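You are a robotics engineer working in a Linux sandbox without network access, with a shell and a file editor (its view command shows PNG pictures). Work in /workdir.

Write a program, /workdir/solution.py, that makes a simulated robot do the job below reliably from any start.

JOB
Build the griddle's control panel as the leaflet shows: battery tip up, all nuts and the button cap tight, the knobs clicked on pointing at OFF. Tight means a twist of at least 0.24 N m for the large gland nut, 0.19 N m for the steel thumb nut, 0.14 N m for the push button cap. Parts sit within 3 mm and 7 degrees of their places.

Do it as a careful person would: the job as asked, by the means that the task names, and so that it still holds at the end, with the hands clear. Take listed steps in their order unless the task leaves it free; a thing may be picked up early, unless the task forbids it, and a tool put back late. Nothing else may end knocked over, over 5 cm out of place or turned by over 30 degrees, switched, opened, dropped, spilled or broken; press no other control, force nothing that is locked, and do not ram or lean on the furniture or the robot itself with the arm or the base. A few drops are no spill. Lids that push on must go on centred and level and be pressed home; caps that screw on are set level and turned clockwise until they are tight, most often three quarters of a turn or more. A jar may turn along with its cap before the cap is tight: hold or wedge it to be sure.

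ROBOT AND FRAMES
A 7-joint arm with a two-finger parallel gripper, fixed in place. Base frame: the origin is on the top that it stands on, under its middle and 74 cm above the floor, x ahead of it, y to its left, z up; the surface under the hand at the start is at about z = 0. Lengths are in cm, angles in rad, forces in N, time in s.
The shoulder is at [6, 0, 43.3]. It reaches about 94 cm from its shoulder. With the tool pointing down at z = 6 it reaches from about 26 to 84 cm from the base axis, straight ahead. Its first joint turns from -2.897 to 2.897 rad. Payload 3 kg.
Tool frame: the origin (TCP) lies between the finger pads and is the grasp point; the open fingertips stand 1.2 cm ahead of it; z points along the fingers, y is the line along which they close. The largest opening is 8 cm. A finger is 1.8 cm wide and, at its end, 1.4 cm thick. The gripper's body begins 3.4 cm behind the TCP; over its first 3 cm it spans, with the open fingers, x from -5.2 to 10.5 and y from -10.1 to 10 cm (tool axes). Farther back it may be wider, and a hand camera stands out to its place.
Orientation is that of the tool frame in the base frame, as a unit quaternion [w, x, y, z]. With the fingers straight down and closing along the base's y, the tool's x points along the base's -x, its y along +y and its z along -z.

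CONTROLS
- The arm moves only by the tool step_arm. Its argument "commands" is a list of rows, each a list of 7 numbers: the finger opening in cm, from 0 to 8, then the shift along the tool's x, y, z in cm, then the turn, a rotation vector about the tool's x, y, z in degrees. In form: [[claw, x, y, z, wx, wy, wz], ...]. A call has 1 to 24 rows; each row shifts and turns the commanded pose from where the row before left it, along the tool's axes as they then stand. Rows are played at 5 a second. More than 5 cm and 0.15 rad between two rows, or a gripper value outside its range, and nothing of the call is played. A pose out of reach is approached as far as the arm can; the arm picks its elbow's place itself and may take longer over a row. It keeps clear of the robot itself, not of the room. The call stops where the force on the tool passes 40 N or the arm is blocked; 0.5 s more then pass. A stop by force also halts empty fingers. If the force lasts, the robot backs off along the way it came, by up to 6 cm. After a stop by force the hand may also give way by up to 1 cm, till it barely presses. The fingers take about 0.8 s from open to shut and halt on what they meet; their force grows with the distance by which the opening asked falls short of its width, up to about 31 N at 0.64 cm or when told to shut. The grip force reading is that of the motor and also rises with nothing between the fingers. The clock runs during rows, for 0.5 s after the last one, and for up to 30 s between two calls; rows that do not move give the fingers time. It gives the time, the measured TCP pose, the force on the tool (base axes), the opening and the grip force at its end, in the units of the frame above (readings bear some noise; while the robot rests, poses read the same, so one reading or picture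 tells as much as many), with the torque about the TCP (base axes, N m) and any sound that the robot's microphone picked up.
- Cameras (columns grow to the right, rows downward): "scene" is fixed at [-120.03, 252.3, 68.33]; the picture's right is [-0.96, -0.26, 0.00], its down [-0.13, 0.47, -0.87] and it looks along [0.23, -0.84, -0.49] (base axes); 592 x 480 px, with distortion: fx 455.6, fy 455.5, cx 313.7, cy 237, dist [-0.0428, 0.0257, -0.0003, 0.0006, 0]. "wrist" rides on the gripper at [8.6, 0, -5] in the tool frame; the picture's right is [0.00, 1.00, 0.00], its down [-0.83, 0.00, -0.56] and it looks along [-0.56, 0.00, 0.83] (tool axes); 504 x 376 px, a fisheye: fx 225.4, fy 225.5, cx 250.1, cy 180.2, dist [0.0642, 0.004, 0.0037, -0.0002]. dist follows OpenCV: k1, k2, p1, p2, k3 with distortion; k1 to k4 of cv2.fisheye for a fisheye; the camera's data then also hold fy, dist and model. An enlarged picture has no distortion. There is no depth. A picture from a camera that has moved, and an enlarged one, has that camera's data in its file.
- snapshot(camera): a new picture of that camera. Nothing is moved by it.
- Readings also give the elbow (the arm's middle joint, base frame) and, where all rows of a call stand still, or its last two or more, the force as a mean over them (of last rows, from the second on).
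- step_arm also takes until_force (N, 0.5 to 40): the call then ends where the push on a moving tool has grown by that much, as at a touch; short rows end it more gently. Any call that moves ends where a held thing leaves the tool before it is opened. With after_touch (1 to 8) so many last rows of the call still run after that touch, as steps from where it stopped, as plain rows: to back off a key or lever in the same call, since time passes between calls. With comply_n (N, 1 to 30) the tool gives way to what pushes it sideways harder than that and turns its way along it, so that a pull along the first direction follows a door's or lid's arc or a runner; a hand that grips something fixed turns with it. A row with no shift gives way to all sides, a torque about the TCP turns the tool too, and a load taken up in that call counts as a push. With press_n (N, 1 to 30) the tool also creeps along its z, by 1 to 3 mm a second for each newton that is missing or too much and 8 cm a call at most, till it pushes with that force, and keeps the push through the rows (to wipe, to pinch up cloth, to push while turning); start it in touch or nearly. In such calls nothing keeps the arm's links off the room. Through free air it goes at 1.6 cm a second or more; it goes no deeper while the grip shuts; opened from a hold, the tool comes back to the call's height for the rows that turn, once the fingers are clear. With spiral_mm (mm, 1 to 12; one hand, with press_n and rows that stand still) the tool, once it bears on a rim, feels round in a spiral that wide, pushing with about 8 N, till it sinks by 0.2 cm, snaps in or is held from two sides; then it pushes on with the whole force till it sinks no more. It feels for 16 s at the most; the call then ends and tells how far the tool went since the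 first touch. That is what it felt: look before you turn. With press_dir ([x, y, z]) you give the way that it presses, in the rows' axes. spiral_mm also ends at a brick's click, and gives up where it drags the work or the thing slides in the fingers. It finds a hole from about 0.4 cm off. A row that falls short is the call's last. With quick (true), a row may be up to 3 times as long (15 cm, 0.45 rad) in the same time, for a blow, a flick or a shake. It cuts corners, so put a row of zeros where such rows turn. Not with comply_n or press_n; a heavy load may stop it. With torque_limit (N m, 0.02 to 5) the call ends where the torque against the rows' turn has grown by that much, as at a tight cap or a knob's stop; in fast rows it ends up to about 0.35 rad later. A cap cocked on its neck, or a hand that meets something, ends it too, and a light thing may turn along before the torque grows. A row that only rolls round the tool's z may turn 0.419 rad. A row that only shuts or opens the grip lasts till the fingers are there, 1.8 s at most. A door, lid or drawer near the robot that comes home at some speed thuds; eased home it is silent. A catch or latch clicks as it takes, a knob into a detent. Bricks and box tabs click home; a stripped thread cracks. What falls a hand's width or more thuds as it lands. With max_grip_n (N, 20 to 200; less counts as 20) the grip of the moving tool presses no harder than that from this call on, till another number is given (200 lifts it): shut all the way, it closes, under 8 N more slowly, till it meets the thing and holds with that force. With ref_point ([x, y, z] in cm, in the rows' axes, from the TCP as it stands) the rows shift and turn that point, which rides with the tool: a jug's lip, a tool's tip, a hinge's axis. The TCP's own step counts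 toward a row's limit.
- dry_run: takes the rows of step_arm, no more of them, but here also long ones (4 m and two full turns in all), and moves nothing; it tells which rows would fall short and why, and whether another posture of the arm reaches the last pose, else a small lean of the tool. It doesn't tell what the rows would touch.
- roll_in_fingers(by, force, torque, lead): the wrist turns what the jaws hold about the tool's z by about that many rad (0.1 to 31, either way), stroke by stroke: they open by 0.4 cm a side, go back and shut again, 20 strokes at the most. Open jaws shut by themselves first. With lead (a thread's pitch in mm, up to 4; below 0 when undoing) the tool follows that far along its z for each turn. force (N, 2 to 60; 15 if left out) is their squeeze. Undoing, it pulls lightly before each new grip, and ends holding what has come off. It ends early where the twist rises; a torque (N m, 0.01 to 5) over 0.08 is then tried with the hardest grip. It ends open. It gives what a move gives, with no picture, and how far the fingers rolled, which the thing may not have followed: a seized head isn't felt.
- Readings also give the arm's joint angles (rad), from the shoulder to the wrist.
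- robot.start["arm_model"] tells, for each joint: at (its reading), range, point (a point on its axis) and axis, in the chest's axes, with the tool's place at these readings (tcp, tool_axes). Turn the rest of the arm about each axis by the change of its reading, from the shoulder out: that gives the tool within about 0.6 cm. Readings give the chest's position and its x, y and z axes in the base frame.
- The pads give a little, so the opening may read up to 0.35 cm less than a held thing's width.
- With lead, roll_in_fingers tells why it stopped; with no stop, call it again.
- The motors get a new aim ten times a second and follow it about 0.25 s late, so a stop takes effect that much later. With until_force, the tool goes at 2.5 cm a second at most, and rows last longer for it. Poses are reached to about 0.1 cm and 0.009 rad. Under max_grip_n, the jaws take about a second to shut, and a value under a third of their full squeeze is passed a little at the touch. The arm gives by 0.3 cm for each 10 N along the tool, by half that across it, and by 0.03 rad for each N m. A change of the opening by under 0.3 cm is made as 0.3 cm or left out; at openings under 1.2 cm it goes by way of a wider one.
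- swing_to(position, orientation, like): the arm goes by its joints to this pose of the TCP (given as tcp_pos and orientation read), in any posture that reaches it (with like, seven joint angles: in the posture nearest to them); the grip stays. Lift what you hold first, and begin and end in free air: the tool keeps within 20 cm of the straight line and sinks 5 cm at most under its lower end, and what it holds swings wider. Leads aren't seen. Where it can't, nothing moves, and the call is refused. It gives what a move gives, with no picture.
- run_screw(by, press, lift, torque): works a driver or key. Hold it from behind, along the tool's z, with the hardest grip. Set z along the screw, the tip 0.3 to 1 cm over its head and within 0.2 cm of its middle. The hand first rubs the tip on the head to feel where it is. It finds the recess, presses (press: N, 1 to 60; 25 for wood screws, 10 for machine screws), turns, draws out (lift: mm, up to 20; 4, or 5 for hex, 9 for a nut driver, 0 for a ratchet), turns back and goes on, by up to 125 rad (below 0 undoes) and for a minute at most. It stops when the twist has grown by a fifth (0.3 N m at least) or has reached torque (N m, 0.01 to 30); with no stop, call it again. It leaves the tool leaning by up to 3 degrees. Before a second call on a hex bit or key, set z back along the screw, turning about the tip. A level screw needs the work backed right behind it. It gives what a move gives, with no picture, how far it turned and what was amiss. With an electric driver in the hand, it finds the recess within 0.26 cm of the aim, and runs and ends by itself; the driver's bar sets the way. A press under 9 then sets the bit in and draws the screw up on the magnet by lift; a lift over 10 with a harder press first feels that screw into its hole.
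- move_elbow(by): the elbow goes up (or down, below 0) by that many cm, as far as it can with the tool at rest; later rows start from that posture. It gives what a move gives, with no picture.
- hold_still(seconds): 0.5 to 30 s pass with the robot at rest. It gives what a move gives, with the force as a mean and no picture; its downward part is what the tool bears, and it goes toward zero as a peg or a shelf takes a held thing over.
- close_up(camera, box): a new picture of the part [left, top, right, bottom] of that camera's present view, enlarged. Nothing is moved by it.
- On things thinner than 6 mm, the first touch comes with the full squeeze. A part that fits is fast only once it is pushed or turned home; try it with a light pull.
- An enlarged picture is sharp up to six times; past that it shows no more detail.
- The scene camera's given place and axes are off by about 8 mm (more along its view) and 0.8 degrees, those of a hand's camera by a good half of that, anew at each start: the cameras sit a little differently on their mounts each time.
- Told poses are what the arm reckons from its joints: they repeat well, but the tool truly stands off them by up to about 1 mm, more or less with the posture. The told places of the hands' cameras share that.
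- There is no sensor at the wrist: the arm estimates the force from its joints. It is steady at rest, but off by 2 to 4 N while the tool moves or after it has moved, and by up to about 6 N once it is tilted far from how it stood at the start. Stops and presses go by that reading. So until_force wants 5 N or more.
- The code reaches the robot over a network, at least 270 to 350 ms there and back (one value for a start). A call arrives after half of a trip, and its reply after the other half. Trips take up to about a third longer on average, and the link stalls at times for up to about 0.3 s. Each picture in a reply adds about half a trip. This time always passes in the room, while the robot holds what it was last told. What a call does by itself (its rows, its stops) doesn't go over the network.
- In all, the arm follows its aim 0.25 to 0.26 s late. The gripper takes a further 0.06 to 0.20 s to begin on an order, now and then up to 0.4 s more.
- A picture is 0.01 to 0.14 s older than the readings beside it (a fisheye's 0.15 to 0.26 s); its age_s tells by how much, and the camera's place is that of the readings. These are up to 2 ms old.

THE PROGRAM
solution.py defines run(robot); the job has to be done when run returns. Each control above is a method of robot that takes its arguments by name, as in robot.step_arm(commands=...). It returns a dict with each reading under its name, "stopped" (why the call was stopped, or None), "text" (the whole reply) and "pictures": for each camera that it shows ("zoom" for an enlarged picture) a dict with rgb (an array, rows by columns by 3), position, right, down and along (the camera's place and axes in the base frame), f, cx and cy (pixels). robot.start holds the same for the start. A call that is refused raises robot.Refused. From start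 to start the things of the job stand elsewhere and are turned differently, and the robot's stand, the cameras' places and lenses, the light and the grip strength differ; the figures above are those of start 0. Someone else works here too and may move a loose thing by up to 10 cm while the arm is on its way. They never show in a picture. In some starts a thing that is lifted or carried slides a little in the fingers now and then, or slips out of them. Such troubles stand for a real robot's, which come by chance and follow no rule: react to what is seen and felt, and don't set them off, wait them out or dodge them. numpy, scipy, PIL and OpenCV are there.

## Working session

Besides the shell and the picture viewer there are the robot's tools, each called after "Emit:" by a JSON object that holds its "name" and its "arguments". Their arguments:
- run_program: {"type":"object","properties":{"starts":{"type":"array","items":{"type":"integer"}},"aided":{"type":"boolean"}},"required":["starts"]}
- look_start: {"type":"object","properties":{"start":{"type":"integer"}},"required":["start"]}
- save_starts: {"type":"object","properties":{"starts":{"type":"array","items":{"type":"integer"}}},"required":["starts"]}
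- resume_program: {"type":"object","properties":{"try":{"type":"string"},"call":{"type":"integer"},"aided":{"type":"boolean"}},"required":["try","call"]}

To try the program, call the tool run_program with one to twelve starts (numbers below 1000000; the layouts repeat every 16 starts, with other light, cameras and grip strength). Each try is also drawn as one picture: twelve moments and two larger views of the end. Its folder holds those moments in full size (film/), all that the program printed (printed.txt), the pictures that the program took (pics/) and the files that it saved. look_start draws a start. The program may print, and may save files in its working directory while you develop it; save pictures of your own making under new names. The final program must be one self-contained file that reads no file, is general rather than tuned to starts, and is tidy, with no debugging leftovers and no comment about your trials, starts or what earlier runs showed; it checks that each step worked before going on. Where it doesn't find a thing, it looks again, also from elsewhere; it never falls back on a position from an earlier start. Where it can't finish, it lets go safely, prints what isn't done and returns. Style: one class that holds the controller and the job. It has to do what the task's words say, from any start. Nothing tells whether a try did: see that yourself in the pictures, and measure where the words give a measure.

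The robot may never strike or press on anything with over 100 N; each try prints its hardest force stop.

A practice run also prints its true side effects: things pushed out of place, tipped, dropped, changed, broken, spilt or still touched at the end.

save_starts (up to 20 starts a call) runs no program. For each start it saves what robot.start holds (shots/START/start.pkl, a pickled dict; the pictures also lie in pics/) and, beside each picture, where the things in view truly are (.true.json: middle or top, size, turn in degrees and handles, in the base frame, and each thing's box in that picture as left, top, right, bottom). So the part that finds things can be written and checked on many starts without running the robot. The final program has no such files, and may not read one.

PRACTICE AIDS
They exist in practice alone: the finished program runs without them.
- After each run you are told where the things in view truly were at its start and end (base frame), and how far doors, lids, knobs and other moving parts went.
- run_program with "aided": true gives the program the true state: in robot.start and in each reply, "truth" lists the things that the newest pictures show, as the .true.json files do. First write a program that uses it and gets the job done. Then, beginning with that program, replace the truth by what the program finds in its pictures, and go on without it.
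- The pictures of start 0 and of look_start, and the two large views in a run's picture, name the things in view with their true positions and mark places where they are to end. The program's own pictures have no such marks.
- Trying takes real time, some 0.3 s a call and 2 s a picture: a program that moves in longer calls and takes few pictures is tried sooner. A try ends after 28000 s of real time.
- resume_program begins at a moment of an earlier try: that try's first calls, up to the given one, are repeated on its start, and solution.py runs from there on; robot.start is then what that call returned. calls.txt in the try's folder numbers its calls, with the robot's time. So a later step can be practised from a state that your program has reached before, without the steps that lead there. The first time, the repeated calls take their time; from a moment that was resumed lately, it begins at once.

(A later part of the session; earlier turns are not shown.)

Emit:
{"name": "run_program", "arguments": {"starts": [100,101,102,103,104,105,106,107]}}

```text
start 100: the program ran to its end; ended at 1599 s after 748 calls; force stops 0; side effects: none; picture: runs/032_start100/film.png
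truly, at the start (base frame, cm): gas manifold middle [30.3, -2.3, 4.0], turned -138.0 degrees; black fascia panel middle [42.2, -15.5, 0.7], turned -135.0 degrees; brass valve spindle middle [66.5, 12.8, 4.1], turned -135.0 degrees; white seal bush middle [57.5, 29.9, 0.8], turned -126.0 degrees; chrome bezel middle [21.1, -24.3, 1.2], turned 49.0 degrees; brass valve spindle middle [58.0, 4.3, 4.1], turned -135.0 degrees; white seal bush middle [53.1, 7.0, 1.2], turned 136.0 degrees; red igniter battery middle [64.1, 9.9, 2.9], turned 65.0 degrees; large gland nut middle [60.4, 22.5, 1.3], turned 18.0 degrees; burner knob middle [22.8, -30.5, 1.8], turned -135.0 degrees; large gland nut middle [48.1, 12.5, 1.3], turned 176.0 degrees; steel thumb nut middle [16.2, -26.9, 1.2], turned -94.0 degrees; burner knob middle [14.3, -36.2, 1.8], turned -78.0 degrees; valve part tray middle [56.2, 14.5, 0.8], turned -135.0 degrees
truly, at the end (base frame, cm): gas manifold middle [30.3, -2.4, 4.0], turned -138.0 degrees; black fascia panel middle [30.1, -2.3, 6.0], turned -138.0 degrees; chrome bezel middle [30.1, -2.2, 6.8], turned 121.0 degrees; chrome bezel middle [24.8, -7.0, 6.8], turned -137.0 degrees; steel thumb nut middle [20.1, -11.3, 7.4], turned -116.0 degrees; burner knob middle [30.1, -2.3, 9.3], turned -138.0 degrees; steel thumb nut middle [40.1, 6.8, 7.4], turned 33.0 degrees; burner knob middle [24.8, -7.1, 9.3], turned -140.0 degrees; push button cap middle [35.9, 3.0, 8.1], turned -4.0 degrees; control panel leaflet middle [48.0, -31.3, 13.3], turned -137.0 degrees; valve part tray middle [56.2, 14.6, 0.8], turned -135.0 degrees; knob tray middle [13.8, -27.9, 0.7], turned -135.0 degrees
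SLIP 355 [41.29 29.35 11.78]
SLIP 659 [ 19.23 -21.48  13.82]
The control panel is built.
 spi:33 spi:31 bus:41 bus(3):71 nut:110 nut:120 bat:37 fas(2):103 nut(3):236 nut(3):394 cap:86 bez:35 bez(2):81 kno:48 kno:38 | calls 737 time 1598 cpu 227

start 101: the program ran to its end; ended at 1315 s after 621 calls; force stops 0; side effects: none; picture: runs/032_start101/film.png
truly, at the start (base frame, cm): gas manifold middle [32.4, -2.3, 4.0], turned -137.0 degrees; black fascia panel middle [43.3, -12.5, 0.7], turned -132.0 degrees; brass valve spindle middle [67.1, 12.1, 4.1], turned -135.0 degrees; white seal bush middle [58.8, 24.5, 1.2], turned 147.0 degrees; chrome bezel middle [21.2, -23.3, 1.2], turned -112.0 degrees; brass valve spindle middle [58.6, 3.7, 4.1], turned -135.0 degrees; white seal bush middle [54.2, 20.0, 1.2], turned 96.0 degrees; red igniter battery middle [62.3, 2.5, 2.9], turned 40.0 degrees; large gland nut middle [59.7, 17.6, 1.3], turned 63.0 degrees; steel thumb nut middle [16.5, -19.5, 1.2], turned 0.0 degrees; burner knob middle [22.8, -30.5, 1.8], turned -135.0 degrees; large gland nut middle [48.5, 13.8, 1.3], turned -82.0 degrees; control panel leaflet middle [52.7, -26.3, 13.3], turned -136.0 degrees; valve part tray middle [56.9, 13.9, 0.8], turned -135.0 degrees
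truly, at the end (base frame, cm): gas manifold middle [32.4, -2.4, 4.0], turned -136.0 degrees; black fascia panel middle [32.3, -2.3, 6.0], turned -136.0 degrees; chrome bezel middle [32.2, -2.3, 6.8], turned -68.0 degrees; chrome bezel middle [27.0, -7.2, 6.8], turned -128.0 degrees; steel thumb nut middle [41.9, 7.1, 7.4], turned -52.0 degrees; burner knob middle [27.0, -7.2, 9.3], turned -136.0 degrees; steel thumb nut middle [22.5, -11.6, 7.4], turned -52.0 degrees; burner knob middle [32.2, -2.3, 9.3], turned -137.0 degrees; push button cap middle [37.8, 3.2, 8.1], turned 85.0 degrees; control panel leaflet middle [52.7, -26.3, 13.3], turned -136.0 degrees; valve part tray middle [56.9, 13.9, 0.8], turned -135.0 degrees; knob tray middle [13.8, -27.9, 0.7], turned -135.0 degrees
The control panel is built.
 spi:35 spi:37 bus:40 bus:45 nut:112 nut:116 bat:29 fas(2):111 nut:138 nut:195 cap:95 bez:37 bez:39 kno(2):91 kno:55 | calls 611 time 1314 cpu 146

start 102: the program ran to its end; ended at 1164 s after 553 calls; force stops 0; side effects: none; picture: runs/032_start102/film.png
truly, at the start (base frame, cm): gas manifold middle [40.5, -23.7, 4.0], turned 179.0 degrees; black fascia panel middle [40.1, -39.2, 0.7], turned 174.0 degrees; brass valve spindle middle [76.0, -38.0, 4.1], turned 180.0 degrees; white seal bush middle [78.7, -15.1, 0.8], turned -17.0 degrees; brass valve spindle middle [64.0, -38.0, 4.1], turned 180.0 degrees; white seal bush middle [58.0, -37.3, 0.8], turned 2.0 degrees; red igniter battery middle [70.9, -41.3, 2.9], turned -2.0 degrees; large gland nut middle [77.5, -32.1, 1.3], turned -15.0 degrees; large gland nut middle [65.9, -27.2, 1.3], turned 39.0 degrees; valve part tray middle [70.0, -29.5, 0.8], turned 180.0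 degrees
truly, at the end (base frame, cm): gas manifold middle [40.4, -23.7, 4.0], turned 178.0 degrees; black fascia panel middle [40.4, -23.4, 6.0], turned 178.0 degrees; chrome bezel middle [40.5, -23.5, 6.9], turned -94.0 degrees; chrome bezel middle [33.2, -23.2, 6.9], turned -137.0 degrees; steel thumb nut middle [53.9, -23.9, 7.4], turned 55.0 degrees; burner knob middle [40.4, -23.5, 9.3], turned 179.0 degrees; steel thumb nut middle [26.9, -23.1, 7.4], turned -80.0 degrees; burner knob middle [33.2, -23.2, 9.3], turned 178.0 degrees; push button cap middle [48.2, -23.7, 8.1], turned 127.0 degrees; control panel leaflet middle [36.6, -55.7, 13.3], turned -179.0 degrees; valve part tray middle [70.0, -29.5, 0.8], turned 180.0 degrees; knob tray middle [10.1, -28.3, 0.7], turned 174.0 degrees
The control panel is built.
 spi:30 spi:34 bus:36 bus(2):51 nut:100 nut:103 bat:35 fas(2):90 nut:155 nut:137 cap:91 bez:40 bez:37 kno:44 kno:42 | calls 551 time 1163 cpu 128

start 103: the program ran to its end; ended at 4771 s after 2256 calls; force stops 0; side effects: none; picture: runs/032_start103/film.png
truly, at the start (base frame, cm): gas manifold middle [26.0, -6.6, 4.0], turned -134.0 degrees; black fascia panel middle [36.8, -18.5, 0.7], turned -133.0 degrees; brass valve spindle middle [62.9, 9.2, 4.1], turned -135.0 degrees; white seal bush middle [59.0, 15.4, 1.2], turned -10.0 degrees; brass valve spindle middle [54.4, 0.7, 4.1], turned -135.0 degrees; white seal bush middle [50.8, 16.6, 1.2], turned 73.0 degrees; red igniter battery middle [62.0, 4.8, 2.9], turned -29.0 degrees; large gland nut middle [48.7, 21.2, 1.3], turned 37.0 degrees; large gland nut middle [40.8, 10.1, 1.3], turned -140.0 degrees; control panel leaflet middle [47.7, -31.5,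 13.3], turned -136.0 degrees; valve part tray middle [52.6, 10.9, 0.8], turned -135.0 degrees; long wind guard middle [58.1, 9.1, -11.7], turned -135.0 degrees
truly, at the end (base frame, cm): gas manifold middle [25.9, -6.7, 4.0], turned -134.0 degrees; black fascia panel middle [25.8, -6.4, 6.0], turned -134.0 degrees; brass valve spindle middle [20.7, -11.7, 5.5], turned -43.0 degrees; chrome bezel middle [20.7, -11.7, 6.9], turned -88.0 degrees; brass valve spindle middle [25.8, -6.5, 5.5], turned 76.0 degrees; chrome bezel middle [6.9, -38.8, 1.2], turned 60.0 degrees; steel thumb nut middle [16.4, -16.2, 7.4], turned -105.0 degrees; large gland nut middle [25.8, -6.5, 4.9], turned -168.0 degrees; steel thumb nut middle [35.2, 3.2, 7.4], turned -71.0 degrees; burner knob middle [45.2, -3.3, 1.8], turned 13.0 degrees; push button cap middle [31.2, -0.9, 8.1], turned 2.0 degrees; control panel leaflet middle [47.7, -31.5, 13.3], turned -136.0 degrees; valve part tray middle [52.6, 11.0, 0.8], turned -135.0 degrees; knob tray middle [10.3, -31.5, 0.7], turned -135.0 degrees
SLIP 93 [50.84  8.13 13.13]
SLIP 352 [ 13.91 -20.93  13.14]
SLIP 564 [ 35.56 -20.44  15.06]
SLIP 943 [41.13 27.41 12.54]
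SLIP 1446 [44.82 17.11 13.41]
SLIP 1877 [50.5  12.88 11.21]
SLIP 1932 [ 31.01 -19.29  22.59]
SLIP 2030 [41.07 -7.89 21.21]
Stopped: the knob could not be fitted.
Not done: knob, knob.
 spi:33 spi:34 bus(2):69 bus:38 nut:114 nut:156 bat:37 fas(2):107 nut(2):177 nut:175 cap:85 bez:36 bez(2):206 kno(20):3390 | calls 2033 time 4771 cpu 1338

start 104: the program ran to its end; ended at 1393 s after 689 calls; force stops 0; side effects: none; picture: runs/032_start104/film.png
truly, at the start (base frame, cm): gas manifold middle [25.4, 14.5, 4.0], turned -94.0 degrees; black fascia panel middle [38.4, 13.6, 0.7], turned -96.0 degrees; brass valve spindle middle [38.8, 52.0, 4.1], turned -93.0 degrees; white seal bush middle [41.6, 36.8, 1.2], turned 146.0 degrees; chrome bezel middle [26.1, -13.2, 1.2], turned 26.0 degrees; brass valve spindle middle [38.1, 40.0, 4.1], turned -93.0 degrees; white seal bush middle [22.1, 47.3, 1.2], turned 175.0 degrees; chrome bezel middle [29.0, -19.5, 1.2], turned -90.0 degrees; red igniter battery middle [38.4, 46.0, 2.9], turned -93.0 degrees; large gland nut middle [25.6, 54.9, 1.3], turned 86.0 degrees; steel thumb nut middle [20.7, -8.5, 1.2], turned -90.0 degrees; burner knob middle [37.1, -8.1, 1.8], turned -150.0 degrees; large gland nut middle [24.7, 42.6, 1.3], turned 129.0 degrees; steel thumb nut middle [20.7, -14.7, 1.2], turned -90.0 degrees; burner knob middle [39.1, -23.4, 1.8], turned -117.0 degrees; push button cap middle [22.5, -22.8, 1.6], turned 83.0 degrees
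truly, at the end (base frame, cm): gas manifold middle [25.5, 14.3, 4.0], turned -94.0 degrees; black fascia panel middle [25.2, 14.4, 6.0], turned -94.0 degrees; chrome bezel middle [25.3, 14.4, 6.8], turned 119.0 degrees; chrome bezel middle [24.7, 7.2, 6.8], turned 11.0 degrees; steel thumb nut middle [26.1, 27.8, 7.4], turned 4.0 degrees; burner knob middle [25.3, 14.4, 9.3], turned -94.0 degrees; steel thumb nut middle [24.5, 0.9, 7.4], turned -79.0 degrees; burner knob middle [24.8, 7.2, 9.3], turned -90.0 degrees; push button cap middle [25.8, 22.1, 8.1], turned -177.0 degrees; control panel leaflet middle [55.5, 15.0, 13.3], turned -90.0 degrees; valve part tray middle [29.9, 46.4, 0.8], turned -94.0 degrees; knob tray middle [29.5, -15.0, 0.7], turned -90.0 degrees
SLIP 82 [38.85 52.02 13.41]
The control panel is built.
 spi:37 spi(2):62 bus:39 bus:36 nut:110 nut:126 bat:38 fas(2):95 nut(2):201 nut:219 cap:96 bez:37 bez:40 kno:62 kno:52 | calls 677 time 1393 cpu 145

start 105: the program ran to its end; ended at 1285 s after 648 calls; force stops 0; side effects: none; picture: runs/032_start105/film.png
truly, at the start (base frame, cm): gas manifold middle [38.5, 6.0, 4.0], turned -135.0 degrees; black fascia panel middle [49.5, -5.2, 0.7], turned -136.0 degrees; brass valve spindle middle [73.5, 19.8, 4.1], turned -135.0 degrees; white seal bush middle [69.1, 29.0, 1.2], turned -40.0 degrees; brass valve spindle middle [65.0, 11.3, 4.1], turned -135.0 degrees; white seal bush middle [60.5, 24.8, 1.2], turned -163.0 degrees; red igniter battery middle [69.3, 15.6, 2.9], turned -135.0 degrees; large gland nut middle [56.8, 31.1, 1.3], turned 19.0 degrees; steel thumb nut middle [29.8, -17.0, 1.2], turned -56.0 degrees; large gland nut middle [55.2, 17.5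, 1.3], turned -154.0 degrees
truly, at the end (base frame, cm): gas manifold middle [38.4, 6.1, 4.0], turned -135.0 degrees; black fascia panel middle [38.3, 6.2, 6.0], turned -135.0 degrees; chrome bezel middle [38.2, 6.1, 6.8], turned 12.0 degrees; chrome bezel middle [33.2, 1.1, 6.8], turned 63.0 degrees; steel thumb nut middle [47.8, 15.8, 7.4], turned 94.0 degrees; burner knob middle [38.3, 6.2, 9.3], turned -137.0 degrees; steel thumb nut middle [28.8, -3.4, 7.4], turned 51.0 degrees; burner knob middle [33.2, 1.1, 9.3], turned -135.0 degrees; push button cap middle [43.8, 11.8, 8.1], turned 153.0 degrees; control panel leaflet middle [60.3, -18.4, 13.3], turned -137.0 degrees; valve part tray middle [63.2, 21.6, 0.8], turned -135.0 degrees
The control panel is built.
 spi:49 spi:36 bus:39 bus:45 nut:106 nut:104 bat:28 fas(2):96 nut:147 nut(2):184 cap:104 bez:38 bez:43 kno:57 kno:47 | calls 607 time 1284 cpu 146

start 106: the program ran to its end; ended at 1461 s after 727 calls; force stops 0; side effects: none; picture: runs/032_start106/film.png
truly, at the start (base frame, cm): gas manifold middle [24.7, -10.1, 4.0], turned -90.0 degrees; black fascia panel middle [38.9, -10.4, 0.7], turned -84.0 degrees; brass valve spindle middle [38.3, 28.4, 4.1], turned -88.0 degrees; white seal bush middle [30.7, 29.0, 1.2], turned -178.0 degrees; chrome bezel middle [28.9, -34.4, 1.2], turned -92.0 degrees; brass valve spindle middle [38.7, 16.4, 4.1], turned -88.0 degrees; white seal bush middle [33.5, 8.1, 0.8], turned -94.0 degrees; chrome bezel middle [30.6, -47.3, 1.2], turned -133.0 degrees; red igniter battery middle [41.7, 22.5, 2.9], turned -116.0 degrees; large gland nut middle [19.0, 30.4, 1.3], turned -2.0 degrees; steel thumb nut middle [21.9, -31.9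, 1.2], turned -93.0 degrees; burner knob middle [36.2, -36.7, 1.8], turned 37.0 degrees; large gland nut middle [24.2, 17.7, 1.3], turned 54.0 degrees; steel thumb nut middle [20.4, -38.3, 1.2], turned -92.0 degrees; burner knob middle [37.3, -43.6, 1.8], turned -92.0 degrees; push button cap middle [20.2, -45.0, 1.6], turned -92.0 degrees
truly, at the end (base frame, cm): gas manifold middle [24.7, -10.2, 4.0], turned -91.0 degrees; black fascia panel middle [24.4, -10.1, 6.0], turned -91.0 degrees; chrome bezel middle [24.5, -10.1, 6.8], turned 132.0 degrees; chrome bezel middle [24.3, -17.3, 6.8], turned 90.0 degrees; steel thumb nut middle [24.7, 3.3, 7.4], turned 103.0 degrees; burner knob middle [24.5, -10.2, 9.3], turned -91.0 degrees; steel thumb nut middle [24.2, -23.7, 7.4], turned 31.0 degrees; burner knob middle [24.3, -17.4, 9.3], turned -91.0 degrees; push button cap middle [24.6, -2.4, 8.1], turned 117.0 degrees; control panel leaflet middle [55.5, -10.0, 13.3], turned -90.0 degrees; knob tray middle [29.2, -38.9, 0.7], turned -92.0 degrees; valve part tray middle [30.0, 22.1, 0.8], turned -88.0 degrees
SLIP 55 [ 33.06 -10.05  17.24]
SLIP 125 [ 23.17 -41.48  13.5 ]
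The control panel is built.
 spi(2):79 spi(3):141 bus:39 bus:39 nut:130 nut:104 bat:35 fas(2):101 nut:198 nut:132 cap:134 bez:38 bez:41 kno(2):72 kno:56 | calls 711 time 1461 cpu 173

start 107: the program ran to its end; ended at 1344 s after 651 calls; force stops 0; side effects: none; picture: runs/032_start107/film.png
truly, at the start (base frame, cm): gas manifold middle [25.2, 19.0, 4.0], turned -90.0 degrees; black fascia panel middle [36.9, 19.5, 0.7], turned -88.0 degrees; brass valve spindle middle [38.0, 56.0, 4.1], turned -90.0 degrees; white seal bush middle [38.8, 40.6, 1.2], turned 57.0 degrees; chrome bezel middle [27.5, -5.3, 1.2], turned -102.0 degrees; brass valve spindle middle [38.0, 44.0, 4.1], turned -90.0 degrees; white seal bush middle [26.7, 45.6, 1.2], turned -22.0 degrees; chrome bezel middle [26.7, -14.1, 1.2], turned -70.0 degrees; red igniter battery middle [41.7, 49.5, 2.9], turned -11.0 degrees; large gland nut middle [25.2, 55.0, 1.3], turned 39.0 degrees; steel thumb nut middle [20.7, -3.5, 1.2], turned -90.0 degrees; burner knob middle [37.7, -5.5, 1.8], turned -90.0 degrees; large gland nut middle [20.0, 42.1, 1.3], turned -110.0 degrees; steel thumb nut middle [20.7, -9.7, 1.2], turned -90.0 degrees; burner knob middle [34.5, -11.9, 1.8], turned 69.0 degrees; push button cap middle [20.7, -16.4, 1.6], turned -90.0 degrees
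truly, at the end (base frame, cm): gas manifold middle [25.1, 19.0, 4.0], turned -90.0 degrees; black fascia panel middle [24.9, 19.0, 6.0], turned -90.0 degrees; chrome bezel middle [24.9, 19.0, 6.8], turned -27.0 degrees; chrome bezel middle [24.8, 11.8, 6.8], turned 51.0 degrees; steel thumb nut middle [24.9, 32.5, 7.4], turned -107.0 degrees; burner knob middle [24.9, 19.0, 9.3], turned -91.0 degrees; steel thumb nut middle [24.8, 5.5, 7.4], turned -63.0 degrees; burner knob middle [24.8, 11.8, 9.3], turned -90.0 degrees; push button cap middle [24.9, 26.8, 8.1], turned 91.0 degrees; control panel leaflet middle [56.1, 19.6, 13.3], turned -92.0 degrees; valve part tray middle [29.4, 49.9, 0.8], turned -90.0 degrees; knob tray middle [29.5, -10.0, 0.7], turned -90.0 degrees
SLIP 268 [36.73 22.5  11.72]
The control panel is built.
 spi:34 spi:34 bus:39 bus:38 nut:107 nut:110 bat:28 fas(3):142 nut:135 nut:195 cap:128 bez(2):72 bez:38 kno:53 kno:53 | calls 640 time 1344 cpu 165
```

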